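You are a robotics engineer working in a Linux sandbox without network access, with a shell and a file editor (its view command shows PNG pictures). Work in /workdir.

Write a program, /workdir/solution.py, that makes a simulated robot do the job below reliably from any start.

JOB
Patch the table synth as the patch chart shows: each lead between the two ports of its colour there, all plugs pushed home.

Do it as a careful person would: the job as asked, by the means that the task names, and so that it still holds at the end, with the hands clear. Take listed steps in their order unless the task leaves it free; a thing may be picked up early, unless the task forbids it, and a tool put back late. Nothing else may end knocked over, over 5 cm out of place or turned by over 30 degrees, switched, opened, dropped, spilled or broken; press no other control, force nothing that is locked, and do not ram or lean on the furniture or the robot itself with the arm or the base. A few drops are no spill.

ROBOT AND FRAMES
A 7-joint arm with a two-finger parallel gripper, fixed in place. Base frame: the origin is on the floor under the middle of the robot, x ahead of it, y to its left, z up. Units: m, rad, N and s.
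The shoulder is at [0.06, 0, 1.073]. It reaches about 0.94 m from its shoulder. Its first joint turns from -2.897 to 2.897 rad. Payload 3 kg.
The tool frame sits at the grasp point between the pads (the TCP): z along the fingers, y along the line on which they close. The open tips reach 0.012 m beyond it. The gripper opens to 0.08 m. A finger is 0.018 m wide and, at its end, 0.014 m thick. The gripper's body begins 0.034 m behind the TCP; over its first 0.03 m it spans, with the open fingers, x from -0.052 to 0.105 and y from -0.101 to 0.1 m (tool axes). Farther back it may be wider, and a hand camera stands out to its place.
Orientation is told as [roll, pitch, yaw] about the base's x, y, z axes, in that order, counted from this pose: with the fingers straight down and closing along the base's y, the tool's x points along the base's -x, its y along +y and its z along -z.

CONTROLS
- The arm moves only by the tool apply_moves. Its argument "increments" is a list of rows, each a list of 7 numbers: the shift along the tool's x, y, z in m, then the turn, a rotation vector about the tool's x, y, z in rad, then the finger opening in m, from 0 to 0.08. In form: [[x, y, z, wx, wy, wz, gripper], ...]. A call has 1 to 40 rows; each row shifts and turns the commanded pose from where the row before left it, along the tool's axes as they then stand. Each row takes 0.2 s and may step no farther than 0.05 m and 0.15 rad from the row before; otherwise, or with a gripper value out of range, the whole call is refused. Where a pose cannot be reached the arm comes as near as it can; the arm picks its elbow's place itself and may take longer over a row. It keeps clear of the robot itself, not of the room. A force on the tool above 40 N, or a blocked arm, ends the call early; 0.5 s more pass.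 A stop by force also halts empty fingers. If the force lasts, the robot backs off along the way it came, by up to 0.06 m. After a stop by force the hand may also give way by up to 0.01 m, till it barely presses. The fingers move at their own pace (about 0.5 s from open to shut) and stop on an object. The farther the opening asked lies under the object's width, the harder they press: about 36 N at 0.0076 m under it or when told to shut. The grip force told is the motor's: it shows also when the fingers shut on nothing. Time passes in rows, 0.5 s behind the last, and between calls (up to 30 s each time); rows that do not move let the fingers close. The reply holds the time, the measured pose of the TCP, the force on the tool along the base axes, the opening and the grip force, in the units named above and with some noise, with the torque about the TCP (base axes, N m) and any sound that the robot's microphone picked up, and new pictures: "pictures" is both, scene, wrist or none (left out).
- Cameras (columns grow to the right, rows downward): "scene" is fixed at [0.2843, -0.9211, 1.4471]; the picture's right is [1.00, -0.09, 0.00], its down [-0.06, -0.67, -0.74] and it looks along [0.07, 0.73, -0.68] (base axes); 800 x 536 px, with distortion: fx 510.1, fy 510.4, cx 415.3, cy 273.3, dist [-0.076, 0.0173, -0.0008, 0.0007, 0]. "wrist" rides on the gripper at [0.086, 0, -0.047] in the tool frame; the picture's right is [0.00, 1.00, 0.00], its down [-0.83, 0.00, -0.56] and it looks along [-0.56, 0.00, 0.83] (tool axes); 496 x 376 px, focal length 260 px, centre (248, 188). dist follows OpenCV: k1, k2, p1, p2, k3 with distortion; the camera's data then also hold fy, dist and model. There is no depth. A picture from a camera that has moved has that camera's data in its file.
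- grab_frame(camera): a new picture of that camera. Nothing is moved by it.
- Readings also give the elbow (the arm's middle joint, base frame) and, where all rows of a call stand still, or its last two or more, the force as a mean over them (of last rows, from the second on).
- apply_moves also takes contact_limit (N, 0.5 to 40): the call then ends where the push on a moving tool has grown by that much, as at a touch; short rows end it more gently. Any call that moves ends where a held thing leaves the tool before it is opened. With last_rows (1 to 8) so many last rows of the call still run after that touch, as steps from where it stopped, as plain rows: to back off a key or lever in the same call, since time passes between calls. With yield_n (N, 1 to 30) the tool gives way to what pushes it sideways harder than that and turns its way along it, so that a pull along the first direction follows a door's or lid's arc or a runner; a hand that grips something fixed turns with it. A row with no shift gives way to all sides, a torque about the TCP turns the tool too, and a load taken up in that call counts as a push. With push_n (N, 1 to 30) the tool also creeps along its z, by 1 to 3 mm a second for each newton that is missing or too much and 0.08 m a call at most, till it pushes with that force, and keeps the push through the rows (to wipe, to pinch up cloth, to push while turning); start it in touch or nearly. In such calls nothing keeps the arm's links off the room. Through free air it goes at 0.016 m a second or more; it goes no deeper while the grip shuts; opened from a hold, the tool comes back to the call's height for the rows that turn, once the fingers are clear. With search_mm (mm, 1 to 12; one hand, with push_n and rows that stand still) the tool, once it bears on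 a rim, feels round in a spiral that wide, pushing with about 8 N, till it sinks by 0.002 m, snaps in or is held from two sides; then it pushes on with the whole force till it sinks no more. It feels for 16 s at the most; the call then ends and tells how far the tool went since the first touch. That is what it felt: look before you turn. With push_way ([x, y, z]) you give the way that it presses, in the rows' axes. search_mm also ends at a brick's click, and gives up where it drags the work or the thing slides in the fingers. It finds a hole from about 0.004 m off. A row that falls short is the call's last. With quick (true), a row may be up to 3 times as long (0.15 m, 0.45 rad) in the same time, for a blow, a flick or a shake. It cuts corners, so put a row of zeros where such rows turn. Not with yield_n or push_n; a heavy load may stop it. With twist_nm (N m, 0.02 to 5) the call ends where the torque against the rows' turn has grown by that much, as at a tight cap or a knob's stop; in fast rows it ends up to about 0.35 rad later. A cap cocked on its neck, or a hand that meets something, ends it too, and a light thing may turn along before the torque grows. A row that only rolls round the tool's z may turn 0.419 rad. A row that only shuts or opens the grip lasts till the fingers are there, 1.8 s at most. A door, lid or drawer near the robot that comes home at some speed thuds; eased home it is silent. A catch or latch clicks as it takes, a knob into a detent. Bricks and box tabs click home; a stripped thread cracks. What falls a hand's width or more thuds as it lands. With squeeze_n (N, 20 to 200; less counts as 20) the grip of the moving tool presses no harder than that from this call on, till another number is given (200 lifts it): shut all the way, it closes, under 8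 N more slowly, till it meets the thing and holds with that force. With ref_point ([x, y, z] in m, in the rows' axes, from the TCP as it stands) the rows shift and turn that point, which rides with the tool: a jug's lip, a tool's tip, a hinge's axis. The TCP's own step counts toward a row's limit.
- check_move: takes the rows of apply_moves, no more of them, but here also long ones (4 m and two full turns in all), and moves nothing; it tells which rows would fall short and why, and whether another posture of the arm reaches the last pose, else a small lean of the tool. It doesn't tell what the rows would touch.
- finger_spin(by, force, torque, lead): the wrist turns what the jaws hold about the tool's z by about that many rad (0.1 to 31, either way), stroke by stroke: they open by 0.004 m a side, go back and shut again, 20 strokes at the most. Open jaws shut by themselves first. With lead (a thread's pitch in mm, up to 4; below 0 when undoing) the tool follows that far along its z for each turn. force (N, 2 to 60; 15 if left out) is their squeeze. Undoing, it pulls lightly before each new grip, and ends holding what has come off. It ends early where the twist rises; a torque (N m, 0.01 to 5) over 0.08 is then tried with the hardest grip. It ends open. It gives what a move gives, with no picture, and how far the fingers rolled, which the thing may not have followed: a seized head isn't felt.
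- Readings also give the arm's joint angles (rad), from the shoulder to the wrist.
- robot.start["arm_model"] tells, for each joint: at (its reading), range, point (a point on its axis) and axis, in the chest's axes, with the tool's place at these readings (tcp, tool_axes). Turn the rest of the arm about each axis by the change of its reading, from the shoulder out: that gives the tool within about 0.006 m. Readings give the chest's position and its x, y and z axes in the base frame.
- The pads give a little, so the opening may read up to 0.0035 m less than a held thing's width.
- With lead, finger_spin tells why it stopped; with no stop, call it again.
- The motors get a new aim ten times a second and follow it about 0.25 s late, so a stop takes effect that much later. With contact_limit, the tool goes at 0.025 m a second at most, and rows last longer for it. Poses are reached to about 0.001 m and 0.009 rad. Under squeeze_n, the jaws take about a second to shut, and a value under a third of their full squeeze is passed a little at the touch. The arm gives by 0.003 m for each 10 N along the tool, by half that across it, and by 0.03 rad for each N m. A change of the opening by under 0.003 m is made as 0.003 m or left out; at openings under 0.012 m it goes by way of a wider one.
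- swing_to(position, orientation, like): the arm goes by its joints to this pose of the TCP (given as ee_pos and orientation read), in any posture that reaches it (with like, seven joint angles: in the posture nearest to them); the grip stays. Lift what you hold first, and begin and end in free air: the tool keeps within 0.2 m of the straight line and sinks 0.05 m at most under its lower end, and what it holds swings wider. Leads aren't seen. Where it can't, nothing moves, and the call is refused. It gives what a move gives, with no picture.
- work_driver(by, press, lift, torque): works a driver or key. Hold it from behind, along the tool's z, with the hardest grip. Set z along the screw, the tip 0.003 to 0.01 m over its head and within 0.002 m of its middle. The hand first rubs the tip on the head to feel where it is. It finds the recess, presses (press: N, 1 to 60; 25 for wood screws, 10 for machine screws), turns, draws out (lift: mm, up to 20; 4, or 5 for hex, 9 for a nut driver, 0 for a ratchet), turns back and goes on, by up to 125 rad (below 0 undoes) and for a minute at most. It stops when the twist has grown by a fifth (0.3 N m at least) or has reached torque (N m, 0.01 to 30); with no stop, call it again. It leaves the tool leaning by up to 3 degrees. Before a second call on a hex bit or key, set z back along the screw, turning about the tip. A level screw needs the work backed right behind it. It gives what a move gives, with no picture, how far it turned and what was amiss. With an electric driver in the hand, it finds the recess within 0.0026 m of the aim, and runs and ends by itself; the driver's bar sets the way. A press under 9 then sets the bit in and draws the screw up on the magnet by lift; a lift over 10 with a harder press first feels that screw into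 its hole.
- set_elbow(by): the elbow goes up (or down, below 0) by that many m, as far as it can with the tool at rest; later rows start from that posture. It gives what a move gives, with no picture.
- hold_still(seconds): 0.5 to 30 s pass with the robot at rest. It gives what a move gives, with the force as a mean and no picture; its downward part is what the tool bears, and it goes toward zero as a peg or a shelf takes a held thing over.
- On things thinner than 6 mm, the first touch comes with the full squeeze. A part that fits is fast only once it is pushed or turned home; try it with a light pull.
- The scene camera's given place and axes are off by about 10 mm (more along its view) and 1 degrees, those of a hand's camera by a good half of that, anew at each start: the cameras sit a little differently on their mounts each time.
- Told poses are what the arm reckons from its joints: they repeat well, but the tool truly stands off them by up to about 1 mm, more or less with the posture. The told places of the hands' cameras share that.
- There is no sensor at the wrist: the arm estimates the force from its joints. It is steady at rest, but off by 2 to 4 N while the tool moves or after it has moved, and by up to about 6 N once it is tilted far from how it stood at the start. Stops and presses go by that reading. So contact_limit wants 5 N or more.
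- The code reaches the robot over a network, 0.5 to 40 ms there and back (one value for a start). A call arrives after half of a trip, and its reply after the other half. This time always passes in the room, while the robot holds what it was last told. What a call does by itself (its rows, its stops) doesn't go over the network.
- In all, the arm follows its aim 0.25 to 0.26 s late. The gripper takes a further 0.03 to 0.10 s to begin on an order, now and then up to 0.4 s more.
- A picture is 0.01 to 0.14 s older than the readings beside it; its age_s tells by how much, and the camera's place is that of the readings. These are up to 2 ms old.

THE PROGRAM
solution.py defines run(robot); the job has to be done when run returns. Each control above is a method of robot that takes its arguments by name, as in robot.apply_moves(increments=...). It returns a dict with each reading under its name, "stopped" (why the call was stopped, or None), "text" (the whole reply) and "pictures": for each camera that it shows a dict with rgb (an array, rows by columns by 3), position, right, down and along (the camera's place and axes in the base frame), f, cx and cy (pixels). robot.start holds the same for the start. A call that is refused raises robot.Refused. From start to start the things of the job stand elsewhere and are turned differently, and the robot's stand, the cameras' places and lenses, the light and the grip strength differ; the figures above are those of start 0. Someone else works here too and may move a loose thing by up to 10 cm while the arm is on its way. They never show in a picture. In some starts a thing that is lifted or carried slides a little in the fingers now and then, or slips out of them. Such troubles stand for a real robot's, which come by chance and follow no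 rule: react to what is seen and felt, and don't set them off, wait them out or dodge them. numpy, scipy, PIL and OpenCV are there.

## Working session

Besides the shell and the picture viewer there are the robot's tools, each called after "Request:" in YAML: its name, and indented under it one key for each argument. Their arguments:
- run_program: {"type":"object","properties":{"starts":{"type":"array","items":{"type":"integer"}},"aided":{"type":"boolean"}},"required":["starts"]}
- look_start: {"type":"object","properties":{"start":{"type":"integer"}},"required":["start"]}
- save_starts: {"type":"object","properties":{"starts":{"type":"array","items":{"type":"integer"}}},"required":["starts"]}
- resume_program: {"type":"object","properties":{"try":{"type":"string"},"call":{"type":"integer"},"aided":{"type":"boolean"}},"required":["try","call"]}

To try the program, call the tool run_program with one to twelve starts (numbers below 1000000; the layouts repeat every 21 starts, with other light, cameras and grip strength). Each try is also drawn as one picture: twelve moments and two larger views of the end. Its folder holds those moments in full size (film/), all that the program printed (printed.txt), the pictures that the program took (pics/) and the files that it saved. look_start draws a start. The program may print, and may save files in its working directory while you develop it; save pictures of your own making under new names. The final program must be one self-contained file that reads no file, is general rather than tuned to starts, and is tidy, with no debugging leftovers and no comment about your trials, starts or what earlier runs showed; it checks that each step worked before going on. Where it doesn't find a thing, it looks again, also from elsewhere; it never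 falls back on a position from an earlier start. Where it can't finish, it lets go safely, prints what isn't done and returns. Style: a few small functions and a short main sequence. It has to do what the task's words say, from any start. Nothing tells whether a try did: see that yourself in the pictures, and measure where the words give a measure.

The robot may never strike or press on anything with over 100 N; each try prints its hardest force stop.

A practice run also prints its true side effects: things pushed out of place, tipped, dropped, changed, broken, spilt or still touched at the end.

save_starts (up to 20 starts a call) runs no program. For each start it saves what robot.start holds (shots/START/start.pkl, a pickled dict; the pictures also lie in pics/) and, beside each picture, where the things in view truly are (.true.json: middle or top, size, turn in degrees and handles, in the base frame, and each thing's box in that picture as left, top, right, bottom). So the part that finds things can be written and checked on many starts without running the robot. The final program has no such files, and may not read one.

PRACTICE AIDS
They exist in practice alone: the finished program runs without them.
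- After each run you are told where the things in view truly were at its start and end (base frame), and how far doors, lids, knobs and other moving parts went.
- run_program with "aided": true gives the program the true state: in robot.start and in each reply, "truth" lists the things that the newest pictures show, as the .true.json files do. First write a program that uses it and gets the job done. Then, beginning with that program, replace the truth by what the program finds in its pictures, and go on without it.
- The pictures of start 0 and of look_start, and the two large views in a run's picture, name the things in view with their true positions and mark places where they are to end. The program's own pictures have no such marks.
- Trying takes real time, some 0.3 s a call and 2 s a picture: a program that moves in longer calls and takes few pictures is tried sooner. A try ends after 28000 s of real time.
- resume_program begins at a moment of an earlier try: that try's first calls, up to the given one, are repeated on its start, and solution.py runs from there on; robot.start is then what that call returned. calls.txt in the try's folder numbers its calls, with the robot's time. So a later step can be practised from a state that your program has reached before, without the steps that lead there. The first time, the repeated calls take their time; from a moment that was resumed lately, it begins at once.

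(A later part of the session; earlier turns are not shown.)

```bash
cd /workdir && cat src/c_plug.py src/d_arm.py
```

```text
# ---------------------------------------------------------------- plugs in pictures

def strip(along, across, weight):
    s, t = np.meshgrid(np.arange(*along, 0.002), across)
    return np.c_[s.ravel(), t.ravel(), np.full(s.size, weight / s.size)]


# Where a plug's colour should and should not show: rows of (toward the pin, across, weight).
OUTLINE = np.vstack([strip((-0.015, 0.016), both(0.0015, 0.004, 0.0056), 0.65),
                     strip((-0.015, 0.016), both(0.0084, 0.0100), -0.45),
                     strip((0.0155, 0.016), both(0.001, 0.003, 0.005), 0.12),
                     strip((-0.0155, -0.015), both(0.003, 0.005), 0.08),
                     strip((0.0185, 0.023), both(0.001, 0.003, 0.005), -0.3),
                     strip((-0.023, -0.0185), both(0.0062, 0.0075), -0.15),
                     strip((-0.030, -0.019), both(0.0007), 0.15)])
CORD = np.vstack([strip((-0.011, 0.012), both(0.0007), 1), strip((-0.011, 0.012), both(0.004, 0.006), -1)])


def outline_score(sights, plugs, outline=OUTLINE):
    """How well plugs, rows of (barrel's x, y, z, pin's azimuth, rise), fit pairs of a view and its likeness."""
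    middles, ways = plugs[:, :3], heading(plugs[:, 3], plugs[:, 4])
    along, across, weights = outline.T
    bulge = np.sqrt(np.maximum(BARREL_RADIUS ** 2 - across ** 2, 0)) * np.clip(along / 0.015, -1, 1)
    scores = []
    for view, like in sights:
        rays = middles - view.camera.origin
        sides = np.cross(ways, rays)
        slant = np.minimum(abs((ways * rays).sum(1)) / length(sides), 2)
        points = (middles[:, None] + (along + slant[:, None] * bulge)[..., None] * ways[:, None]
                  + across[:, None] * (sides / length(sides)[:, None])[:, None])
        scores.append(view.sample(like, points) @ weights)
    return np.mean(scores, 0)


def fit_plug(sights, guess, table):
    """The score and the plug that fit best near the guess; lying flat on the table wins in doubt."""
    def flat(x):
        return np.c_[x[:, :2], np.full(len(x), table + BARREL_RADIUS), x[:, 2], np.zeros(len(x))]

    fits = []
    for start in (guess, guess * [1, 1, 1, 1, -1] + [0, 0, 0, np.pi, 0]):
        score, plug = climb(lambda x: outline_score(sights, x), start, [0.002, 0.002, 0.002, 0.1, 0.1])
        fits.append((score - 0.08, plug))
        score, plug = climb(lambda x: outline_score(sights, flat(x)), plug[[0, 1, 3]], [0.002, 0.002, 0.1], 10, 40)
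        fits.append((score, flat(plug[None])[0]))
    return max(fits, key=lambda fit: fit[0])


def find_plugs(sights, table):
    """The plugs that two views show, as (score, plug), the best first."""
    (view, like), (other_view, other_like) = sights
    eye = view.camera.origin
    points = lattice(level([*eye[:2], table + BARREL_RADIUS]), (0.45, 0.45), 0.002)
    top = view.sample(like, points)
    fits = []
    for spot in points[peaks(smooth(top, 2.2) - 0.6 * smooth(top, 9), 0.2, 5)][:14]:
        ray = spot + np.arange(-0.04, 0.09, 0.002)[:, None] * (eye - spot) / (eye - spot)[2]
        match = other_view.sample(smooth(other_like, 2.5) - 0.6 * smooth(other_like, 10), ray[None])[0]
        best = 0.2
        for middle, rises in ((spot, [0]), (ray[match.argmax()], [-1, -0.5, 0, 0.5, 1])):
            rise, azimuth, along, across = np.array(list(product(rises, np.arange(16) * np.pi / 8, both(0.003, 0.01), (-0.004, 0, 0.004)))).T
            tries = np.c_[middle + heading(azimuth, rise) * along[:, None] + heading(azimuth + np.pi / 2) * across[:, None], azimuth, rise]
            scores = outline_score(sights, tries)
            if scores.max() > best:
                best = scores.max()
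                fits.append(fit_plug(sights, tries[scores.argmax()], table))
    found = []
    for score, plug in sorted(fits, key=lambda fit: -fit[0]):
        gaps = [Frame(other[:3], turn(other[3] * UP) @ turn([0, -other[4], 0])).into(plug[:3]) for _, other in found]
        if score > 0.4 and all(abs(gap[0]) > 0.05 or length(gap[1:]) > 0.01 for gap in gaps):
            found.append((score, plug))
    return found


def find_cord(sights, middle, table):
    """Short stretches of a cord that three views show round a place, as rows like a plug's."""
    floor = lattice(level([*middle[:2], table]), (0.18, 0.18), 0.003).reshape(-1, 3)
    points = floor + np.arange(0.002, 0.14, 0.003)[:, None, None] * UP
    shown = np.min([view.sample(smooth(like, 1) - smooth(like, 6), points) for view, like in sights], 0)
    points = left = points[shown > 0.15][np.argsort(-shown[shown > 0.15])]
    fits = []
    while len(left) and len(fits) < 80:
        near, left = points[length(points - left[0]) < 0.012], left[length(left - left[0]) > 0.012]
        way = np.linalg.svd(near - near.mean(0), full_matrices=False)[2][0]
        guess = [*near.mean(0), bearing(way), np.arctan2(way[2], length(way[:2]))]
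        fits.append(climb(lambda x: outline_score(sights, x, CORD), guess, [0.0015] * 3 + [0.25] * 2, 8, 30))
    return [piece for score, piece in fits if min(outline_score([sight], piece[None], CORD) for sight in sights) > 0.4]


def find_pin(shots, x, z):
    """Where the held pin shows near this z on the plane at this x of the tool frame: its clearness and its end's y and z.

    The pin has two long edges and an end, and it stays the same while the ground behind it changes.
    """
    step = 0.00025
    ys, zs = np.arange(-27, 28) * step, np.arange(0.012, 0.11, step)
    plane = np.stack([np.full((len(zs), len(ys)), x), *np.meshgrid(ys, zs)], -1)
    images = np.log([view.sample(view.rgb, hand.out(plane)).astype(np.float32) + 10 for view, hand in shots])
    across = ramp(length(images[:, :, 8:] - images[:, :, :-8]), 0.03, 0.3)
    along = ramp(length(np.roll(images, 6, 1) - np.roll(images, -6, 1)), 0.03, 0.3).mean(0)
    same = ramp(np.ptp(images, axis=0).mean(-1), 0.3, 0.08)
    along, same = (cv2.blur(image, (15, 1))[:, 16:-17] for image in (along, same))
    totals = np.cumsum(np.median(np.minimum(across[:, :, 25:], across[:, :, :-25]), 0) + 0.5 * same - 0.65, 0)
    score = (totals - np.minimum.accumulate(totals)) / 96 + 0.14 * along - ((zs[:, None] - z) / 0.035) ** 2
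    row, column = np.unravel_index(score.argmax(), score.shape)
    return score.max(), ys[column] + 16.5 * step, zs[row]


# ---------------------------------------------------------------- the arm

class Arm:
    def __init__(self, robot):
        self.robot, self.opening, self.mount, self.snapped = robot, OPEN, np.zeros(6), False
        self.note(robot.start)

    def note(self, reading):
        self.reading = reading
        self.snapped |= "snap" in str(reading.get("heard"))
        self.pose = placing(np.zeros(3), np.array(reading["ee_pos"]), *reading["orientation"][::-1])
        if reading is not self.robot.start:
            self.pose[5] = self.yaw + wrap(self.pose[5] - self.yaw)
        self.yaw = self.pose[5]
        return reading

    def rows(self, poses, step, swing=0.13):
        rows, last = [], self.pose
        for pose in poses:
            count = int(max(length((pose - last)[:3]) / step, abs(pose - last)[3:].sum() / swing)) + 1
            frames = [tool(last + (pose - last) * k / count) for k in range(count + 1)]
            rows += [[*a.into(b.origin), *Rotation.from_matrix(a.axes.T @ b.axes).as_rotvec()] for a, b in zip(frames, frames[1:])]
            last = pose
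        return rows

    def send(self, rows, **options):
        """Runs rows of six numbers; tells whether nothing stopped them."""
        for first in range(0, len(rows), 40):
            increments = [[*map(float, row), self.opening] for row in rows[first:first + 40]]
            self.yaw -= sum(row[5] for row in increments)
            if self.note(self.robot.apply_moves(increments=increments, **options))["stopped"] or self.cramped():
                break
        return not self.reading["stopped"]

    def go(self, *poses, step=0.04, **options):
        return self.send(self.rows(poses, step) + [[0] * 6], **options)

    def arrived(self, pose, slack):
        return length((pose - self.pose)[:3]) < slack and abs(pose - self.pose)[3:].max() < 20 * slack

    def settle(self, pose):
        for _ in range(3):
            if not self.arrived(pose, 0.0006):
                self.go(pose)
        if not self.arrived(pose, 0.004):
            raise Trouble("the arm falls short of a pose")

    def cramped(self):
        return "robot's body" in self.reading["text"]

    def swing(self, point):
        """Brings the tool to this point by the joints, with the elbow on top."""
        joints, facing = self.reading["joint angles"], bearing(point - SHOULDER)
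        plain = [facing, 0, 0, joints[3], 0, joints[5], facing - self.pose[5]]
        with suppress(self.robot.Refused):
            self.note(self.robot.swing_to(position=point.tolist(), orientation=self.reading["orientation"], like=[*map(float, plain)]))

    def carry(self, *poses, **options):
        """Goes through poses in free air, swinging out of a posture in which it cannot go on."""
        done = self.go(*poses, **options)
        if self.cramped():
            self.swing(within_reach(raised(self.pose, max(0.95 - self.pose[2], 0.02)))[:3])
            nearest = length(np.array(poses)[:, :3] - self.pose[:3]).argmin()
            done = self.go(*poses[nearest:], **options)
        return done

    def unwind(self):
        """Undoes a twist of the upper arm against the shoulder, high up where the two turn about one axis."""
        if abs(self.reading["joint angles"][2]) > 0.9:
            facing = bearing(self.pose[:3] - SHOULDER)
            pose = np.r_[SHOULDER + 0.56 * heading(facing) + 0.08 * UP, 0, 0, facing + WRIST_MIDDLE]
            self.carry(within_reach(np.r_[self.pose[:2], pose[2:]]), pose)
            self.swing(SHOULDER + 0.42 * heading(facing) + 0.13 * UP)

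    def rise(self, by, step=0.02, **options):
        return self.go(raised(self.pose, by), step=step, **options)

    def feel(self, pose, force=6, step=0.005):
        """Goes slowly to the pose; tells whether it got there without a touch."""
        return self.go(pose, step=step, contact_limit=force)

    def press(self, force, *poses):
        """Presses down (or pulls up) while going slowly to the poses, or else giving way sideways; tells whether it sank."""
        before, way = self.pose[2], -np.sign(force) * UP @ tool(self.pose).axes
        options = dict(push_n=float(abs(force)), push_way=way.tolist(), **({} if poses else {"yield_n": 3}))
        self.send(self.rows(poses, 0.001) or [[0] * 6] * 5, **options)
        return before - self.pose[2] > 0.001

    def ease(self):
        """Takes back half of a push; taking back all of it could end in a pull."""
        self.rise(0.00015 * self.reading["force"][2])

    def lift_off(self):
        """Rises just clear of what the fingers bear on, so that they do not scrape as they shut."""
        clear = self.pose[2] + 0.0005
        for _ in range(8):
            if self.pose[2] < clear:
                self.rise(0.0008)

    def reaches(self, *poses):
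        rows = [[*map(float, row), self.opening] for row in self.rows(poses, 0.3, 0.8)]
        return "would fall short" not in self.robot.check_move(increments=rows)

    def grip(self, opening, **options):
        self.opening = opening
        self.send([[0] * 6] * 5, **options)

    def holds_plug(self):
        return self.opening == SHUT and 0.0108 < self.reading["gripper_width"] < 0.0152

    def look(self):
        return View(self.robot.grab_frame(camera="wrist")["pictures"]["wrist"], self.mount)


def shell(low, high, spacing):
    """Points on the faces of a box."""
    points = np.array(list(product(*(np.linspace(a, b, int((b - a) / spacing) + 2) for a, b in zip(low, high)))))
    return points[((points == low) | (points == high)).any(1)]


HAND = np.vstack([shell([-0.032, -0.103, -0.13], [0.032, 0.103, -0.034], 0.01),      # body
                  shell([-0.052, -0.03, -0.085], [-0.032, 0.03, -0.042], 0.01),      # connector
                  shell([0.032, -0.018, -0.09], [0.11, 0.018, -0.043], 0.01),        # camera
                  shell([0.11, -0.018, -0.09], [0.124, 0.018, -0.055], 0.01),
                  shell([-0.055, -0.055, -0.3], [0.055, 0.055, -0.13], 0.03)])       # wrist
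FINGER = shell([-0.009, 0, -0.034], [0.009, 0.014, 0.012], 0.007)
FINGER[:, 1] *= 1 + 0.85 * ramp(FINGER[:, 2], 0.006, -0.034)


def fingers(opening):
    one = FINGER + [0, opening / 2, 0]
    return np.vstack([one, one * [1, -1, 1]])


def standing(pose, opening, height):
    """The pose, raised or lowered till the fingers' lowest point is at this height."""
    return raised(pose, height - tool(pose).out(fingers(opening))[:, 2].min())


def plug_grasps(plugs):
    """Ways to take plugs, as (cost, pose, opening, plug, (held point and pin's way in the tool frame))."""
    for plug, flip, pitch, roll, skew in product(plugs, (0, 1), (0.35, 0.17, 0, -0.17), (0, -0.1, 0.1), (0, *both(0.25, 0.5))):
        way, opening = heading(plug[3], plug[4]), EASED + 0.018 * abs(skew)
        point = plug[:3] - BACK * way
        pose = standing(placing(np.zeros(3), point, plug[3] + np.pi * (1 - flip) + skew, pitch, roll), opening, point[2] - BARREL_RADIUS + 0.0015)
        held_way = (way @ tool(pose).axes) * [1, 0, 1]
        dip = np.arctan2(held_way[2], abs(held_way[0]))
        if dip > -0.03:
            cost = flip + abs(dip - 0.35) + 4 * abs(roll) + 2.5 * abs(skew)
            yield cost, pose, opening, plug, (tool(pose).into(point) * [1, 0, 1], held_way / length(held_way))


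def cord_grasps(pieces, floors, ends):
    """Ways to pinch a cord near one of its ends, as (cost, pose, opening, length that will hang)."""
    for (piece, floor), flip, pitch, roll in product(zip(pieces, floors), (0, 1), (0, 0.3, -0.3), (0, 0.3, -0.3)):
        gap = min(length(end - piece[:3]) for end in ends)
        pose = placing(np.zeros(3), piece[:3], piece[3] + np.pi * flip, pitch, roll)
        if roll == 0 or piece[2] > floor + 0.02:
            cost = 15 * abs(gap - 0.055) + abs(piece[4]) + abs(pitch) + abs(roll)
            yield cost, standing(pose, 0.014, max(piece[2] - 0.008, floor + 0.0015)), 0.014, gap + 0.055
```

```bash
cd /workdir && sed -n 1,290p src/e_job.py
```

```text
# ---------------------------------------------------------------- the job

class Job:
    def __init__(self, robot):
        self.arm = Arm(robot)
        self.panel = self.chart = self.white = None
        self.patch = {}           # colour: its two ports
        self.seated = {}          # port that holds its plug: whether that snapped home
        self.loose = {}           # colour: its loose plugs as last seen
        self.lanes = None         # where on the table plugs lay at first, in the panel's frame
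        self.missed = []          # poses in which a grasp failed

    @property
    def table(self):
        return self.panel.origin[2] - SYNTH_HEIGHT

    def hole(self, port):
        return self.panel.out(GRID[PORTS.index(port)] * PORT_PITCH)

    # ---- keeping clear

    def distance(self, points):
        """How far points are from the synth, its knobs, the seated plugs and the chart."""
        boxes = [(self.panel, [-0.07, -END_WALL, -0.1], [0.13, END_WALL, 0]),
                 (self.panel, [0.099, -0.133, 0], [0.123, 0.133, 0.014]),
                 (self.chart, [-0.01, -0.22, -0.15], [0.31, 0.22, 0.004])]
        boxes += [(level(self.hole(port)), [-0.007, -0.007, 0], [0.007, 0.007, 0.047]) for port in self.seated]
        gaps = [np.maximum(low - local, local - high).max(-1) for frame, low, high in boxes for local in [frame.into(points)]]
        return np.min(gaps, 0)

    def clearance(self, pose, opening):
        """The room round the hand; the fingers may come a little closer than its other parts."""
        hand, tips = tool(pose).out(HAND), tool(pose).out(fingers(opening))
        return min(self.distance(hand).min(), hand[:, 2].min() - self.table, self.distance(tips).min() + 0.003)

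    def route(self, goal):
        """Poses that lead up, across and down to the goal, as low as is safe."""
        start = self.arm.pose
        for height in self.table + np.array([0.21, 0.26, 0.31, 0.37]):
            ends = [raised(pose, max(height - pose[2], 0)) for pose in (start, goal)]
            across = [within_reach(pose) for pose in np.linspace(*ends, int(length((goal - start)[:2]) / 0.1) + 2)]
            if self.chart is None or all(self.clearance(pose, OPEN) > 0.015 for pose in np.linspace(across[:-1], across[1:], 4)[1:-1].reshape(-1, 6)):
                break
        return across + [goal]

    def travel(self, goal, slack=0.02):
        if not self.arm.carry(*self.route(goal), step=0.025 if self.arm.opening == SHUT else 0.045):
            raise Trouble("the arm was stopped on its way")
        if not self.arm.arrived(goal, slack):
            raise Trouble("the arm falls short of a pose")

    # ---- looking

    def find_synth(self):
        """Finds the panel, and measures the hand camera's mounting error on its rings."""
        arm, free = self.arm, len(PORTS) - len(self.seated)
        arm.go(within_reach(np.r_[arm.pose[:2], 1.12, 0, 0, arm.pose[5]]))
        for radius, angle in product((0.47, 0.56, 0.4), np.radians([10, 45, -25, 75, -55])):
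            arm.go(looking(heading(angle) * radius + 0.775 * UP, 0.45, angle, 0.5))
            view = arm.look()
            grid = find_port_grid(view, 0.775, 0.75 * free)
            if grid:
                break
        else:
            raise Trouble("the synth is not in sight")
        slack = np.r_[[0.1] * 4, [0.03] * 3, [0.04] * 3]
        shots = [(view.picture, ring_pixels(view, grid, 0.006))]
        panel, mount = fit_panel(shots, level(grid.origin, grid.yaw), arm.mount, slack)
        for yaw, pitch in ((-1.3, 0.2), (0, 0), (1.4, 0.5)):
            arm.go(looking(panel.origin, 0.24, panel.yaw + yaw, pitch))
            view = View(arm.look().picture, mount)
            shots.append((view.picture, ring_pixels(view, panel, 0.02)))
            panel, mount = fit_panel(shots, panel, mount, slack)
        if min(len(rings) for _, rings in shots) < max(0.5 * free, 4):
            raise Trouble("the ports do not show clearly")
        self.panel, arm.mount, self.white = panel, mount, paper_white(view, panel)

    def read_chart(self):
        target, yaw = self.panel.out([0.3, 0, 0.09]), self.panel.yaw
        for distance, aside in ((0.4, 0), (0.34, 0), (0.38, 0.12), (0.38, -0.12), (0.3, 0)):
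            self.arm.go(looking(target + self.panel.axes[:, 1] * aside, distance, yaw, -0.1))
            view = self.arm.look()
            fit, chart = find_chart(view, self.panel)
            patch, clearness = read_patch(view, chart)
            if fit > 0.4 and clearness > 0.4 and patch == self.patch:
                self.chart = chart
                return
            if fit > 0.3:
                target, yaw, self.patch = chart.out([CHART_RISE, 0, 0]), chart.yaw, patch
        raise Trouble("the chart cannot be read")

    def check_panel(self, view, share):
        """Tells whether this share of the free ports in view show where they should; then updates the panel's place."""
        rings = ring_pixels(view, self.panel, 0.005)
        free = [number for number, port in enumerate(PORTS) if port not in self.seated]
        in_view = (abs(view.pixel(self.panel.out(GRID[free] * PORT_PITCH)) - [248, 138]) < [236, 126]).all(1)
        if not rings or len(rings.keys() & free) < share * in_view.sum():
            return False
        slack = np.r_[0.01, 0.01, 0, 0.003, np.zeros(6)]
        self.panel, _ = fit_panel([(view.picture, rings)], self.panel, self.arm.mount, slack)
        return True

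    def check_ports(self):
        """Makes sure that no port has lost its plug: an empty one shows its dark hole."""
        for view in self.survey(self.panel.origin, self.panel.yaw, 0.3, ((-0.04, 0.45), (0.04, 0.2))):
            for number, middle in ring_pixels(view, self.panel, 0.003).items():
                _, saturation, brightness = tint(cv2.getRectSubPix(view.rgb, (1, 1), tuple(middle)), self.white)
                if PORTS[number] in self.seated and brightness < -1.5 and saturation < 0.45:
                    del self.seated[PORTS[number]]

    def outward(self, side):
        return self.panel.yaw + side * np.pi / 2

    def survey(self, spot, yaw, distance=0.3, stands=((-0.06, 0.55), (0.06, 0.55))):
        """Views of a place on the table, from stands given as a shift sideways and a pitch."""
        self.arm.opening, views = OPEN, []
        for aside, pitch in stands:
            pose = looking(np.r_[spot[:2], self.table] + aside * heading(yaw + np.pi / 2), distance, yaw, pitch)
            while self.clearance(pose, OPEN) < 0.025:
                pose = within_reach(raised(pose, 0.02))
            self.travel(pose, 0.15)
            views.append(self.arm.look())
        return views

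    def sights(self, colour, views):
        return [(view, likeness(view.rgb, self.white, colour)) for view in views]

    def may_lie(self, colour, point):
        """Whether a loose plug of this lead can be at this point."""
        gaps = {port: length(point - self.hole(port) - 0.017 * UP) for port in self.seated}
        return (self.distance(point) > 0 and point[2] > self.table - 0.005 and length(point - self.panel.origin) < 0.55
                and all(0.02 < gap < (CORD_LENGTH + 0.05 if port in self.patch[colour] else 1) for port, gap in gaps.items()))

    def loose_plugs(self, colour, views):
        found = [fit for fit in find_plugs(self.sights(colour, views), self.table) if self.may_lie(colour, fit[1][:3])]
        return [(score, plug) for score, plug in found[:len(self.free_ports(colour))] if score > 0.75 * found[0][0]]

    def find_leads(self, colours):
        """Looks at the table on both sides of the synth and notes where these leads' loose plugs lie."""
        found = {colour: [] for colour in colours}
        for side in (1, -1):
            views = self.survey(self.panel.out([0.03, side * 0.26, 0]), self.outward(side), 0.36)
            for colour in colours:
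                found[colour] = max(found[colour], self.loose_plugs(colour, views), key=lambda fits: sum(score - 0.4 for score, _ in fits))
        self.loose.update({colour: [plug for _, plug in found[colour]] for colour in colours})

    def free_ports(self, colour):
        return [port for port in self.patch[colour] if port not in self.seated]

    # ---- taking hold

    def clutter(self, views):
        """A function that tells how much of the loose leads shows where the fingers would come down."""
        colours = [colour for colour in self.patch if colour != "white" or self.free_ports(colour)]
        shown = [(view, np.max([likeness(view.rgb, self.white, colour) for colour in colours], 0)) for view in views]

        def under(pose, opening):
            tips = np.array(list(product(np.linspace(-0.009, 0.009, 7), both(*opening / 2 + np.linspace(0.001, 0.015, 7)), [0.005])))
            return np.min([view.sample(like, tool(pose).out(tips)[None]) for view, like in shown], 0).mean()
        return under

    def best_grasp(self, grasps, views, crowded):
        """The reachable one of (cost, pose, opening, ...) that costs least, with clutter and lack of room counted in."""
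        under, rated = self.clutter(views), []
        for cost, pose, opening, *rest in sorted(grasps, key=lambda grasp: grasp[0]):
            if len(rated) > 9 and cost > rated[9][0]:
                break
            shifted = [(under(other, opening) + 5 * abs(aside), other) for aside in (0, -0.0025, 0.0025)
                       for other in [pose + np.r_[aside * tool(pose).axes[:, 1], 0, 0, 0]]]
            crowding, pose = min(shifted, key=lambda choice: choice[0])
            room = self.clearance(pose, opening)
            cost += 14 * crowding + ramp(room, 0.014, 0.004) + sum(2 * ramp(length((pose - other)[:3]), 0.02, 0) for other in self.missed)
            cost += 4 * ramp(abs(pose[5] - easy_yaw(pose[5], pose[:3])), 0.25, 0.65) + 2 * ramp(abs(stretch(pose) - 0.475), 0.2, 0.245)
            if room > 0.004 and crowding < crowded:
                rated = sorted(rated + [(cost, pose, opening, *rest)], key=lambda grasp: grasp[0])
        for _, pose, *rest in rated[:16]:
            if self.arm.reaches(*self.route(pose)):
                return pose, *rest
        raise Awkward("there is no room for the fingers")

    def locate(self, colour):
        """Looks at the lead's loose plugs, where they were last and else anywhere, till it finds a way to take one."""
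        for again in (False, True):
            if again or not self.loose[colour]:
                self.find_leads([colour])
            for last in self.loose[colour]:
                views = self.survey(last[:3], last[3] + np.pi)
                with suppress(Awkward):
                    return self.best_grasp(plug_grasps([plug for _, plug in self.loose_plugs(colour, views)]), views, 0.13)
        raise Awkward("no plug lies free")

    def take(self, pose, sink=0.0):
        """Lowers the fingers to the pose, and by as much farther as they are free to sink, and shuts them gently."""
        arm = self.arm
        if not arm.arrived(raised(pose, 0.08), 0.04):
            self.travel(within_reach(raised(pose, 0.08)))
        self.missed.append(pose)
        arm.settle(raised(pose, 0.08))
        if not (arm.feel(raised(pose, 0.008), 8) and arm.feel(raised(pose, -sink), 7, 0.002)):
            if arm.pose[2] - pose[2] > 0.005:
                raise Awkward("something lies in the fingers' way")
            arm.lift_off()
        arm.grip(SHUT, squeeze_n=20)

    def pick(self, colour):
        """Looks closely at a plug and takes it by its barrel; gives how it lies in the tool frame."""
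        arm = self.arm
        pose, _, aimed, _ = self.locate(colour)
        arm.opening = 0.05
        self.travel(within_reach(raised(pose, 0.13) + np.r_[tool(pose).axes[:2, 1] * 0.05, 0, 0, 0, 0]))
        views = [arm.look()]
        arm.go(within_reach(raised(pose, 0.08)))
        views.append(arm.look())
        near = [plug for _, plug in self.loose_plugs(colour, views) if length(plug[:3] - aimed[:3]) < 0.02]
        if not near:
            raise Trouble("a plug is no longer where it was")
        pose, arm.opening, _, held = self.best_grasp(plug_grasps(near), views, 0.087)
        self.take(pose)
        arm.rise(0.04, step=0.01)
        if not arm.holds_plug():
            raise Trouble("the fingers missed a plug")
        self.missed.pop()
        return held

    # ---- turning it upright

    def arc(self, x, side, point, way):
        """Poses that swing the hand over the pin's tip while that rests on an end wall, at this x of the panel."""
        inward, facing = -side * self.panel.axes[:, 1], np.sign(way[0])
        dip = np.arctan2(way[2], abs(way[0]))
        first, spot = np.clip(0.4, dip, dip + 0.25), self.panel.out([x, side * END_WALL, -0.012])
        poses = []
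        for done in np.linspace(0, 1, 9):
            angle = first + (np.pi / 2 - first) * done
            place = spot - inward * (PIN_RADIUS * np.sin(angle) + TO_TIP * np.cos(angle)) + UP * TO_TIP * np.sin(angle)
            held = point * [1 - done, 0, 1] - [CREEP * facing * done, 0, 0]
            poses.append(placing(held, place, bearing(-facing * inward), facing * (dip - first) * (1 - done)))
        return [poses[0] - np.r_[0.007 * inward, 0, 0, 0]] + poses

    def stand_up(self, point, way):
        """Turns the held plug in the fingers till it points along them; gives where its tip should then be."""
        arm, here = self.arm, self.panel.into(self.arm.pose[:3])
        side, rated = np.sign(here[1]), []
        for x in np.arange(-0.055, 0.12, 0.007):
            poses = self.arc(x, side, point, way)
            room = min(self.clearance(pose, 0.014) for pose in poses[:6:2])
            if room > 0.004:
                rated.append((abs(x - here[0]) + 0.1 * ramp(room, 0.014, 0.004) + 0.2 * ramp(stretch(poses[-1]), 0.28, 0.21), poses))
        if not rated:
            raise Trouble("there is no room to turn a plug")
        poses = min(rated, key=lambda rating: rating[0])[1]
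        self.travel(raised(poses[0], 0.07))
        if not arm.feel(poses[0], 8):
            raise Trouble("something is in the way at the synth's wall")
        arm.settle(poses[0])
        arm.go(*poses[1:], step=0.004)
        if not arm.arrived(poses[-1], 0.006):
            raise Trouble("a plug was not turned upright")
        arm.go(arm.pose + np.r_[side * 0.003 * self.panel.axes[:, 1], 0, 0, 0], raised(arm.pose, 0.03), step=0.01)
        arm.grip(SHUT, squeeze_n=200)
        if not arm.holds_plug():
            raise Trouble("a plug slipped out")
        return np.array([-CREEP * np.sign(way[0]), 0, point[2] + TO_TIP])

    # ---- plugging it in

    def measure_tip(self, port, tip, yaw):
        """Finds the pin's tip in the tool frame: its z from a touch beside the port, its line of sight from pictures."""
        arm, shots = self.arm, []

        def beside(height):
            return placing(tip + [0, 0.012, 0], self.hole(port) + height * UP, yaw)

        def look():
            shots.append((arm.look(), tool(arm.pose)))
            return self.check_panel(shots[-1][0], 0.5)

        self.travel(beside(0.1))
        if not look():
            raise Trouble("the ports are not where they were")
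        arm.go(beside(0.016), step=0.012)
        if arm.feel(beside(-0.018), step=0.004):
            raise Trouble("a plug does not stand in the fingers")
        tip = np.array([tip[0], 0, arm.pose[2] - self.panel.origin[2]])
        for height in (0.045, 0.016):
            arm.go(beside(height), step=0.012)
            look()
        clearness, y, end = find_pin(shots, tip[0], tip[2] + 0.0016)
        eye = shots[-1][1].into(shots[-1][0].camera.origin)
        ray = np.array([tip[0], y, end - 0.0016]) - eye
```

```bash
cd /workdir && sed -n 290,600p src/e_job.py; cat src/z_dbg.py; cat build.sh
```

```text
        ray = np.array([tip[0], y, end - 0.0016]) - eye
        found = eye + ray * (tip[2] - eye[2]) / ray[2]
        if not arm.holds_plug() or abs(found[0] - tip[0]) > 0.018 and clearness > 0.3:
            raise Trouble("a plug does not stand in the fingers")
        return found if clearness > 0.3 else tip

    def sweep(self, port, tip, yaw, radius):
        """Leads the pin round the port just over the panel, so that no cord stays under the plug's shoulder."""
        offsets = [*(radius * heading(np.linspace(0.5, 2.5, 9) * np.pi)), np.zeros(3)]
        self.arm.go(*(placing(tip + offset, self.hole(port) + 0.0025 * UP, yaw) for offset in offsets), step=0.01)

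    def depth(self, tip):
        return self.panel.origin[2] - tool(self.arm.pose).out(tip)[2]

    def enter(self, port, tip, yaw, pitch):
        """Sets the pin into the port, feeling round it where the first try meets the panel; tells whether it is in."""
        arm = self.arm
        for aside in [(0, 0), (0.0025, 0), (-0.0025, 0), (0, 0.002), (0, -0.002)]:
            arm.settle(placing(tip + [*aside, 0], self.hole(port) + 0.006 * UP, yaw, pitch))
            arm.rise(-0.024, step=0.004, contact_limit=6)
            if self.depth(tip) < 0.004:
                arm.press(10)
            if self.depth(tip) > 0.004:
                return True
            arm.rise(0.01)

    def work_in(self, port, tip):
        """Works the pin half way down its port, rocking it where it wedges."""
        arm, hole = self.arm, self.hole(port)
        roll, pitch, yaw = arm.pose[3:]
        leans = [(0.08, 0), (-0.08, 0), (0.17, 0), (-0.17, 0), (0, 0.05), (0, -0.05), (0, 0)]
        while arm.holds_plug() and leans and self.depth(tip) < 0.015:
            if not arm.press(14) and arm.holds_plug():
                arm.press(14, placing(tool(arm.pose).into(hole), hole, yaw, *np.add((pitch, roll), leans.pop(0))))

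    def twist(self, port, force):
        """Turns the plug to and fro in its port under a push (or pull), which then meets less friction."""
        hole, (roll, pitch, yaw) = self.hole(port), self.arm.pose[3:]
        held = tool(self.arm.pose).into(hole)
        self.arm.press(force, *(placing(held, hole, yaw + by, pitch, roll) for by in (0.26, -0.26, 0.26, -0.26, 0)))

    def push_home(self, port, tip):
        """Pushes the plug down, only a little harder than it resists, till it snaps in; twists it where it sticks."""
        arm, twists = self.arm, 0
        self.work_in(port, tip)
        while arm.holds_plug() and not arm.snapped and twists < 3 and 0.012 < self.depth(tip) < 0.035:
            before = self.depth(tip)
            arm.press(np.clip(arm.reading["force"][2] + 19, 19, 29))
            if not arm.snapped and self.depth(tip) - before < 0.0025:
                self.twist(port, 28)
                twists += 1
        arm.ease()

    def pull_out(self, port, tip):
        """Twists a plug out of its port, too gently to lift the synth; tells whether it came, and else pushes it back."""
        for _ in range(10):
            self.twist(port, -9)
            if self.depth(tip) < 0.003:
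                return True
        self.push_home(port, tip)

    def regrip(self, port):
        """Takes hold of a plug that has left the fingers and stands in its port; gives about where its tip is."""
        arm = self.arm
        pose = placing(np.zeros(3), self.hole(port) + 0.044 * UP, arm.pose[5])
        arm.grip(EASED)
        arm.go(np.r_[arm.pose[:2], pose[2] + 0.035, arm.pose[3:]], raised(pose, 0.035), step=0.01)
        arm.feel(pose, 8)
        arm.grip(SHUT)
        if not arm.holds_plug():
            raise Trouble("a plug slipped out")
        return np.array([0, 0, 0.056])

    def plug_in(self, port, expected):
        """Plugs the upright plug in; one that does not snap home is drawn out and tried again."""
        arm = self.arm
        arm.snapped, yaw = False, easy_yaw(arm.pose[5], self.hole(port))
        for radius in (0.011, 0.02, 0.026, 0.026):
            tip = self.measure_tip(port, expected, yaw)
            self.sweep(port, tip, yaw, radius)
            if not self.enter(port, tip, yaw, np.clip((expected[0] - tip[0]) / tip[2], -0.15, 0.15)):
                continue
            self.push_home(port, tip)
            if not arm.snapped and not arm.holds_plug():
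                tip = expected = self.regrip(port)
                self.push_home(port, tip)
            if arm.snapped or not self.pull_out(port, tip):
                self.seated[port] = arm.snapped
                arm.grip(EASED)
                arm.rise(0.08)
                return
        raise Trouble("a plug does not go home")

    # ---- laying leads on the table

    def side_of(self, point):
        return np.sign(self.panel.into(point[:3])[1])

    def landing(self, ports, side, skip=None):
        """A rating, a port and the freest place within a cord's reach of it to lay a plug that comes from this side."""
        others = np.array([plug[:3] - heading(plug[3]) * back for colour, plugs in self.loose.items() if colour != skip
                           for plug in plugs for back in np.arange(-0.05, 0.2, 0.01)] + [np.zeros(3)])
        rated = []
        for port, to, aside in product(ports, (1, -1), np.linspace(-0.6, 0.6, 19)):
            way, lanes = heading(self.outward(to) + aside), np.r_[self.lanes[self.lanes[:, 1] * to > 0, 0], -0.02, 0.08]
            spot = np.r_[self.hole(port)[:2], self.table] + LAID_OUT * way
            (x, y, _), radius = self.panel.into(spot), length((spot - SHOULDER)[:2])
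            room = length(others[:, None] - spot - np.linspace(-0.03, 0.09, 7)[:, None] * way).min()
            faults = [0.1 * abs(x - lanes.mean()), 0.3 * max(radius - 0.66, 0.38 - radius, 0), max(radius - 0.71, 0), 0.015 * (to != side),
                      2 * max(lanes.min() + 0.08 - x, x - lanes.max(), 0), 0.5 * max(to * y - END_WALL - 0.16, 0),
                      max(0.11 - self.distance(spot + 0.03 * UP), 0)]
            rated.append((min(room, 0.08) - sum(faults), port, spot))
        return max(rated, key=lambda rating: rating[0])

    def laying(self, port, spot, hang, yaw, pitch=0.0):
        """Poses that lift a plug, whose tip hangs so far under the fingers, and lay it on the spot, tail toward the port."""
        start, way = self.arm.pose, heading(bearing(spot - self.hole(port)))
        foot, side = spot + 0.065 * way, self.side_of(start)
        beside = side == self.side_of(spot) and abs(self.panel.into(start[:3])[1]) > END_WALL
        top = np.r_[start[:2], self.table + hang + (0.06 if beside else 0.19)]
        top += heading(self.outward(side)) * 0.1 * (hang == CORD_LENGTH)
        points = [*np.linspace(top, np.r_[foot[:2], top[2]], 4), foot + (hang + 0.03) * UP]
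        points += [foot + 0.96 * hang * (UP * np.cos(angle) - way * np.sin(angle)) for angle in np.linspace(0.1, 1, 6)]
        shares = ramp(np.arange(len(points)), 0, 3)
        yaws = start[5] + shares * (hanging(foot, yaw)[5] - start[5])
        return [pose for pose in map(hanging, points, yaws, shares * pitch) if self.clearance(pose, EASED) > 0.005]

    def lay_out(self, colour):
        """Lets the held lead's other plug down on a free place; gives the port for the held one."""
        arm = self.arm
        _, port, spot = self.landing(self.patch[colour], self.side_of(arm.pose), colour)
        yaw = bearing(spot - self.hole(port))
        poses = self.laying(port, spot, CORD_LENGTH, yaw)
        self.loose[colour] = [np.r_[spot, yaw, 0]]
        if not (arm.carry(*poses[:5], step=0.03) and arm.go(poses[5], step=0.006) and arm.go(*poses[6:], step=0.02)):
            raise Trouble("a plug slipped out")
        return port

    def put_down(self, colour, hang=0.065):
        """Lays the plug that is in or under the fingers on a free place, never pulling its cord taut, and lets go."""
        arm, side, tugs = self.arm, self.side_of(self.arm.pose), 0
        if arm.opening == SHUT and arm.reading["gripper_width"] > 0.001:
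            ports = [port for port in self.patch[colour] if port in self.seated] or [(1, 1) if side > 0 else (4, 1)]
            _, port, spot = self.landing(ports, side)
            outward = bearing(spot - self.hole(port))
            self.loose[colour] = [np.r_[spot, outward, 0]]
            anchor, slack = self.hole(port) + 0.06 * UP, min(TETHER, CORD_LENGTH + 0.04 - hang) if port in self.seated else 1
            yaw, pitch = (outward + np.pi, 0.5) if arm.holds_plug() else (arm.pose[5], 0)
            for pose in self.laying(port, spot, hang, yaw, pitch):
                pose[:3] = anchor + (pose[:3] - anchor) * min(1, slack / length(pose[:3] - anchor))
                back = arm.pose - pose
                if tugs < 3 and self.clearance(pose, EASED) > 0.005 and not arm.carry(pose, step=0.005, contact_limit=10, squeeze_n=20):
                    arm.go(arm.pose + back * 0.012 / max(length(back[:3]), 0.04), step=0.01)
                    slack, tugs = length(arm.pose[:3] - anchor), tugs + 1
        arm.grip(0.03)
        arm.feel(raised(arm.pose, 0.08), 10)

    def tow(self, colour):
        """Takes a lead by its cord, near a plug that cannot be grasped where it lies, and lays that plug elsewhere."""
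        ends = [plug[:3] for plug in self.loose[colour]]
        middle = (ends + [self.hole(port) for port in self.patch[colour] if port in self.seated] + [self.panel.origin])[0]
        views = self.survey(middle, self.outward(self.side_of(middle)), 0.33, ((-0.07, 0.6), (0.07, 0.6), (0, 0.15)))
        parts = [plug[:3] + heading(*plug[3:]) * ahead for plugs in self.loose.values() for plug in plugs for ahead in (-0.01, 0.01, 0.03)]
        pieces = [piece for piece in find_cord(self.sights(colour, views), middle, self.table)
                  if self.distance(piece[:3]) > 0 and all(length(piece[:3] - part) > 0.022 for part in parts)]
        ends = ends or sorted((piece[:3] for piece in pieces), key=lambda point: length(point - middle))[-1:]
        floors = [self.table + SYNTH_HEIGHT * (self.distance(np.r_[piece[:2], self.table]) < 0.015) for piece in pieces]
        pose, self.arm.opening, hang = self.best_grasp(cord_grasps(pieces, floors, ends), views, 1)
        self.take(pose, 0.005)
        if self.arm.reading["gripper_width"] < 0.001:
            raise Trouble("the fingers missed a cord")
        self.put_down(colour, hang)

    # ---- one plug after the other

    def readiness(self, colour):
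        """Rates a half done lead highest, and the others by the room that their second plug would find."""
        if len(self.free_ports(colour)) == 1:
            return 1
        return self.landing(self.patch[colour], self.side_of(self.loose[colour][0]), colour)[0] if self.loose[colour] else -1

    def patch_plug(self, colour):
        self.arm.unwind()
        tip = self.stand_up(*self.pick(colour))
        ports = self.free_ports(colour)
        self.plug_in(self.lay_out(colour) if len(ports) == 2 else ports[0], tip)
        if len(ports) == 1:
            self.loose[colour] = []

    def recover(self, colour):
        """Frees the hand, and makes sure of where the synth and the plugs are."""
        self.put_down(colour)
        if not self.check_panel(*self.survey(self.panel.origin, self.panel.yaw, 0.33, [(0, 0.4)]), 0.9):
            self.find_synth()
        self.check_ports()
        self.find_leads(list(filter(self.free_ports, self.patch)))

    def attempt(self, step, *colour):
        """Runs a step; gives its trouble, if there was any."""
        try:
            step(*colour)
        except (Trouble, self.arm.robot.Refused) as trouble:
            print(*colour, trouble, sep=": ")
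            return trouble

    def look_round(self):
        self.find_synth()
        self.read_chart()
        self.find_leads(self.patch)
        self.lanes = self.panel.into(np.reshape([plug[:3] for plugs in self.loose.values() for plug in plugs], (-1, 3)))

    def patch_leads(self):
        failures = dict.fromkeys(self.patch, 0)
        while waiting := [colour for colour in self.patch if self.free_ports(colour) and failures[colour] < 4]:
            colour = max(waiting, key=lambda colour: self.readiness(colour) - 0.02 * failures[colour])
            trouble = self.attempt(self.patch_plug, colour)
            if trouble:
                failures[colour] += 1
                self.attempt(self.recover, colour)
            if isinstance(trouble, Awkward):
                self.attempt(self.tow, colour)
                self.attempt(self.recover, colour)

    def missing(self):
        return [f"{colour} at column {port[0] + 1}, row {port[1] + 1}"
                for colour, ports in self.patch.items() for port in ports if not self.seated.get(port)]

    def withdraw(self):
        self.arm.grip(OPEN)
        self.arm.go(within_reach(np.r_[self.arm.pose[:2], 1.1, 0, 0, self.arm.pose[5]]))


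def run(robot):
    job = Job(robot)
    if job.attempt(job.look_round) and job.attempt(job.look_round):
        print("Not done: no lead is patched.")
    else:
        for _ in range(2):
            if job.missing():
                job.patch_leads()
                job.attempt(job.check_ports)
        print("Not done: " + "; ".join(job.missing()) if job.missing() else "All plugs are home.")
    job.attempt(job.withdraw)


# ======== practice logging
import pickle as _pk, time as _tm, io as _io, contextlib as _cl
np.set_printoptions(precision=4, suppress=True, linewidth=200)
_log = open('log.txt', 'w'); _S = {'n': 0, 'job': None, 'tag': '', 'calls': 0, 'sum': []}
def L(*a): print(*a, file=_log, flush=True)
def _fmt(v):
    if isinstance(v, View): return 'V'
    if isinstance(v, Frame): return f'F({v.origin},{v.yaw:.4f})'
    if isinstance(v, (list, tuple)): return '[' + ', '.join(_fmt(x) for x in v) + ']'
    if isinstance(v, np.ndarray): return str(v) if v.size < 12 else 'arr'
    if isinstance(v, float): return f'{v:.4f}'
    return str(v)
def _wrap(owner, name, res=True):
    f = getattr(owner, name) if owner else globals()[name]
    def g(*a, **k):
        old = _S['tag']; _S['tag'] = name; t = _tm.process_time(); args = _fmt(a[1:] if owner else a)
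        if owner: L(f'> {name} {args} call {_S["calls"]} t {_S["job"].arm.reading["clock"]} q {_S["job"].arm.reading["joint angles"]}')
        try: r = f(*a, **k)
        except Trouble as e: L(f'! {name}: {e}'); raise
        finally: _S['tag'] = old
        if res and r is not None: L(f'< {name} {_fmt(r)} cpu {_tm.process_time() - t:.1f}')
        return r
    setattr(owner, name, g) if owner else globals().__setitem__(name, g)
for _n in _WRAP_JOB if '_WRAP_JOB' in globals() else 'patch_plug loose_plugs best_grasp pick stand_up measure_tip enter push_home put_down find_leads read_chart lay_out tow take locate pull_out twist regrip recover check_ports find_synth'.split():
    if hasattr(Job, _n): _wrap(Job, _n)
for _n in ('find_pin', 'find_chart', 'read_patch'):
    if _n in globals(): _wrap(None, _n)
class _Robot:
    def __init__(s, r): s.r = r; s.start = r.start; s.Refused = r.Refused
    def __getattr__(s, n):
        f = getattr(s.r, n)
        def g(**k):
            o = f(**k); _S['calls'] += 1; job = _S['job']
            if n == 'grab_frame':
                _S['n'] += 1; d = dict(o['pictures'][k['camera']]); a = job.arm
                d.update(pose=a.pose, mount=a.mount, truth=o.get('truth'), white=job.white, seated=list(job.seated),
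                         panel=job.panel and (job.panel.origin, job.panel.yaw), chart=job.chart and (job.chart.origin, job.chart.axes), colour=_S.get('colour'))
                nm = f'{_S["n"]:03d}_{_S["tag"]}'; _pk.dump(d, open(nm + '.pkl', 'wb')); L('  pic', nm)
                for t in o.get('truth') or []:
                    if 'plug' in t['name'] and length(np.array(t['centre']) - a.pose[:3]) < 0.03: L('   truth in hand', t['name'], tool(a.pose).into(t['centre']), t.get('tilt'))
            elif n == 'check_move':
                if 'would fall short' in o: L('  short', str(o['would fall short'])[:150])
            elif 'out of reach' in o['text'] or n == 'swing_to':
                L('  reach', _S['calls'], n, o['joint angles'], o['text'][o['text'].find('out of reach'):][:150].split('\n')[0])
            elif o['stopped'] or o.get('heard') or 'push_n' in k or max(map(abs, o['force'])) > 5:
                L('  ', _S['calls'], {a: b for a, b in k.items() if a not in ('increments', 'push_way')}, o['ee_pos'], o['orientation'], 'F', o['force'], o['gripper_width'], o.get('heard', ''), str(o['stopped'])[:75])
            return o
        return g
_init = Job.__init__
def _init2(s, r): _S['job'] = s; _init(s, r)
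Job.__init__ = _init2
_pp = Job.patch_plug
def _pp2(s, colour, *a): _S['colour'] = colour; return _pp(s, colour, *a)
Job.patch_plug = _pp2
_ly = Job.laying
def _ly2(s, port, spot, *a): L('  landing', port, spot); return _ly(s, port, spot, *a)
Job.laying = _ly2
def dbg_look(job):
    job.arm.look()
def print(*a, **k):
    import builtins
    if 'file' not in k: builtins.print(*a, file=_log, flush=True); _S['sum'].append(' '.join(map(str, a)))
    else: builtins.print(*a, **k)
_run = run
def run(robot):
    _run(_Robot(robot)); _S['tag'] = 'end'; _S['job'].arm.look(); open('summary.txt', 'w').write('\n'.join(_S['sum']) + '\n')
#!/bin/bash
# build.sh [clean|extra files]
cd /workdir
cat src/a_geo.py src/b_see.py src/c_plug.py src/d_arm.py src/e_job.py > sol.py
if [ "$1" = clean ]; then cp sol.py solution.py; else cat sol.py "$@" src/z_dbg.py > solution.py; fi
python3 -c "import ast;ast.parse(open('solution.py').read())"
```

```bash
cd /workdir && ls runs | tail -12 && cat dev/show.sh && python3 dev/brief.py $(ls -d runs/032*47*) 2>&1 | head -40
```

```text
028_start58
029_start58
030_start60
031_start60
032_start45
032_start46
032_start47
032_start49
032_start52
032_start56
032_start63
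032_start79
awk -v a="call $2 " -v n=$3 'index($0,"> patch_plug")&&index($0,a){f=1} f&&n-->0' runs/$1/log.txt | grep -v "^> best_grasp\|^> loose_plugs\|^< locate" | cut -c1-${4:-190}
== runs/032_start47

purple c21 t53: pic013 MT[4,1] tilt1 pitch-0.00 pPP!
purple c62 t141: pic020 MT[0,1] tilt1 pitch0.02 pP!
white c103 t217: pic027 MT[4,2] tilt? pitch0.01 pP!
white c146 t298: pic034 MT[5,0] tilt? pitch0.01 pPP!
blue c185 t372: pic041 MT[4,0] tilt3 pitch-0.01 pP!
blue c228 t457: pic048 MT[2,1] tilt3 pitch0.01 pPP!
red c269 t530: pic055 MT[1,0] tilt4 pitch-0.01 ppP!
red c309 t616: pic062 g(r-0.1 p0.00) MT[0,0] tilt3 pitch0.00 prp!
green c348 t698: pic069 !best_grasp: there is no room for the fingers PUT SEARCH TOW g(r0.0 p0.00) PUT PUT SEARCH
orange c416 t840: pic090 MT[3,0] tilt6 pitch-0.06 pP!
orange c458 t930: pic097 MT[1,2] tilt2 pitch0.00 pp!
green c497 t1003: pic104 g(r-0.1 p0.35) MT[3,1] tilt? pitch-0.06 STOP  !regrip: a plug slipped out PUT tug tug tug REFIND SEARCH
yellow c574 t1147: pic122 MT[1,1] tilt15 pitch-0.15 prprPP!
yellow c620 t1239: SWING pic129 g(r0.0 p-0.17) flip MT[2,0] tilt1 pitch0.04 pP!
green c665 t1331: pic136 g(r0.0 p0.17) MT[3,1] tilt? pitch-0.05 prprprPPr!
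green c716 t1430: !best_grasp: there is no room for the fingers SEARCH !locate: no plug lies free PUT SEARCH TOW g(r0.0 p0.00) PUT tug PUT tug SEARCH
green c790 t1574: pic168 g(r0.1 p0.00) !stand_up: something is in the way at the synth's wall PUT tug tug tug tug REFIND
```

```bash
cd /workdir && bash dev/show.sh 032_start47 497 70 230
```

```text
> patch_plug [green] call 497 t 1002.8 q [0.798, 0.012, 0.382, 2.656, 0.014, 0.473, 1.419]
> pick [green] call 497 t 1002.8 q [0.798, 0.012, 0.382, 2.656, 0.014, 0.473, 1.419]
> locate [green] call 497 t 1002.8 q [0.798, 0.012, 0.382, 2.656, 0.014, 0.473, 1.419]
  pic 102_locate
  pic 103_locate
< loose_plugs [[0.9844, [0.179  0.6294 0.7365 0.791  0.    ]], [0.9615, [0.1123 0.4551 0.7365 5.2353 0.    ]]] cpu 1.6
< best_grasp [[ 0.1103  0.4586  0.7477 -0.1     0.35    2.0937], 0.0230, [0.1123 0.4551 0.7365 5.2353 0.    ], [[-0.0038  0.      0.0105], [0.9399 0.     0.3414]]] cpu 0.3
  pic 104_pick
  pic 105_pick
< loose_plugs [[0.9408, [0.1796 0.6306 0.7365 0.8036 0.    ]], [0.9354, [0.1119 0.4577 0.7365 5.2324 0.    ]]] cpu 2.0
< best_grasp [[ 0.1099  0.4612  0.7477 -0.1     0.35    2.0908], 0.0230, [0.1119 0.4577 0.7365 5.2324 0.    ], [[-0.0038  0.      0.0105], [0.9399 0.     0.3414]]] cpu 0.3
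> take [[ 0.1099  0.4612  0.7477 -0.1     0.35    2.0908]] call 507 t 1016.7 q [0.995, 0.368, 0.525, 2.318, -0.627, 0.86, -0.099]
< pick [[-0.0038  0.      0.0105], [0.9399 0.     0.3414]] cpu 4.3
> stand_up [[-0.0038  0.      0.0105], [0.9399 0.     0.3414]] call 514 t 1031.4 q [1.031, 0.478, 0.475, 2.281, -0.71, 0.815, -0.026]
< stand_up [-0.0059  0.      0.0615] cpu 0.2
> lay_out [green] call 522 t 1049.8 q [0.853, 0.168, 0.471, 2.553, -0.171, 0.443, -1.004]
  landing (3, 1) [0.5133 0.2052 0.7295]
< lay_out [3, 1] cpu 0.1
> measure_tip [[3, 1], [-0.0059  0.      0.0615], -0.4829] call 526 t 1068.2 q [0.353, -0.014, 0.546, 2.539, 0.01, 0.616, 1.408]
  pic 106_measure_tip
   530 {'contact_limit': 6} [0.3201, 0.3607, 0.8397] [0.0, 0.0, -0.479] F [2.4, 0.2, -0.4] 0.0122  stopped in row 5: the force on the tool changed by as much as was asked; th
  pic 107_measure_tip
  pic 108_measure_tip
< find_pin [0.9946, 0.0006, 0.0718] cpu 0.0
< measure_tip [-0.0018  0.0003  0.0652] cpu 0.3
> enter [[3, 1], [-0.0018  0.0003  0.0652], -0.4829, -0.0630] call 535 t 1079.8 q [0.414, 0.215, 0.487, 2.539, -0.244, 0.424, 1.593]
   536 {} [0.3264, 0.3722, 0.8457] [0.003, -0.063, -0.48] F [0.3, 2.1, -0.4] 0.0  stopped in row 2: the held thing left the tool; the commanded pose is now t
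< enter True cpu 0.0
> push_home [[3, 1], [-0.0018  0.0003  0.0652]] call 538 t 1083.6 q [0.511, 0.269, 0.391, 2.529, -0.443, 0.38, 1.782]
> regrip [[3, 1]] call 539 t 1084.5 q [0.511, 0.269, 0.391, 2.529, -0.443, 0.38, 1.782]
! regrip: a plug slipped out
! patch_plug: a plug slipped out
green a plug slipped out
> recover [green] call 543 t 1091.8 q [0.471, 0.286, 0.412, 2.524, -0.326, 0.368, 1.653]
> put_down [green] call 543 t 1091.8 q [0.471, 0.286, 0.412, 2.524, -0.326, 0.368, 1.653]
  landing (4, 1) [0.6006 0.2596 0.7295]
   544 {'contact_limit': 10, 'squeeze_n': 20} [0.3293, 0.3702, 0.8639] [0.002, -0.004, -0.478] F [-1.8, 2.8, -4.8] 0.0029  stopped in row 12: the force on the tool changed by as much as was asked; t
   546 {'contact_limit': 10, 'squeeze_n': 20} [0.3366, 0.3654, 0.8549] [0.0, -0.003, -0.475] F [-2.0, 3.9, -4.4] 0.0029  stopped in row 4: the force on the tool changed by as much as was asked; th
   548 {'contact_limit': 10, 'squeeze_n': 20} [0.3388, 0.3646, 0.8524] [-0.003, -0.002, -0.47] F [-3.8, 2.7, -3.7] 0.0029  stopped in row 5: the force on the tool changed by as much as was asked; th
  pic 109_recover
> find_synth [] call 553 t 1110.7 q [0.466, 0.154, 0.525, 2.096, -0.04, 1.309, 0.113]
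  pic 110_find_synth
  pic 111_find_synth
  pic 112_find_synth
  pic 113_find_synth
> check_ports [] call 562 t 1126.1 q [0.618, 0.148, 0.614, 2.286, -0.595, 1.086, -0.688]
  pic 114_check_ports
  pic 115_check_ports
> find_leads [[yellow, green]] call 566 t 1131.7 q [0.546, -0.028, 0.525, 2.405, 0.056, 0.965, 0.127]
  pic 116_find_leads
  pic 117_find_leads
< loose_plugs [[0.6102, [0.2609 0.7489 0.7839 4.0551 0.9509]]] cpu 0.3
< loose_plugs [] cpu 0.0
  pic 118_find_leads
  pic 119_find_leads
< loose_plugs [[0.8535, [0.3942 0.112  0.7346 2.3091 0.    ]], [0.8317, [0.4207 0.1364 0.7346 2.2939 0.    ]]] cpu 2.3
< loose_plugs [[0.9551, [0.5111 0.2078 0.7346 5.0589 0.    ]]] cpu 1.5
> patch_plug [yellow] call 574 t 1147.2 q [0.223, 0.452, 0.087, 1.62, 0.417, 1.408, 0.84]
> pick [yellow] call 574 t 1147.2 q [0.223, 0.452, 0.087, 1.62, 0.417, 1.408, 0.84]
> locate [yellow] call 574 t 1147.2 q [0.223, 0.452, 0.087, 1.62, 0.417, 1.408, 0.84]
  pic 120_locate
```

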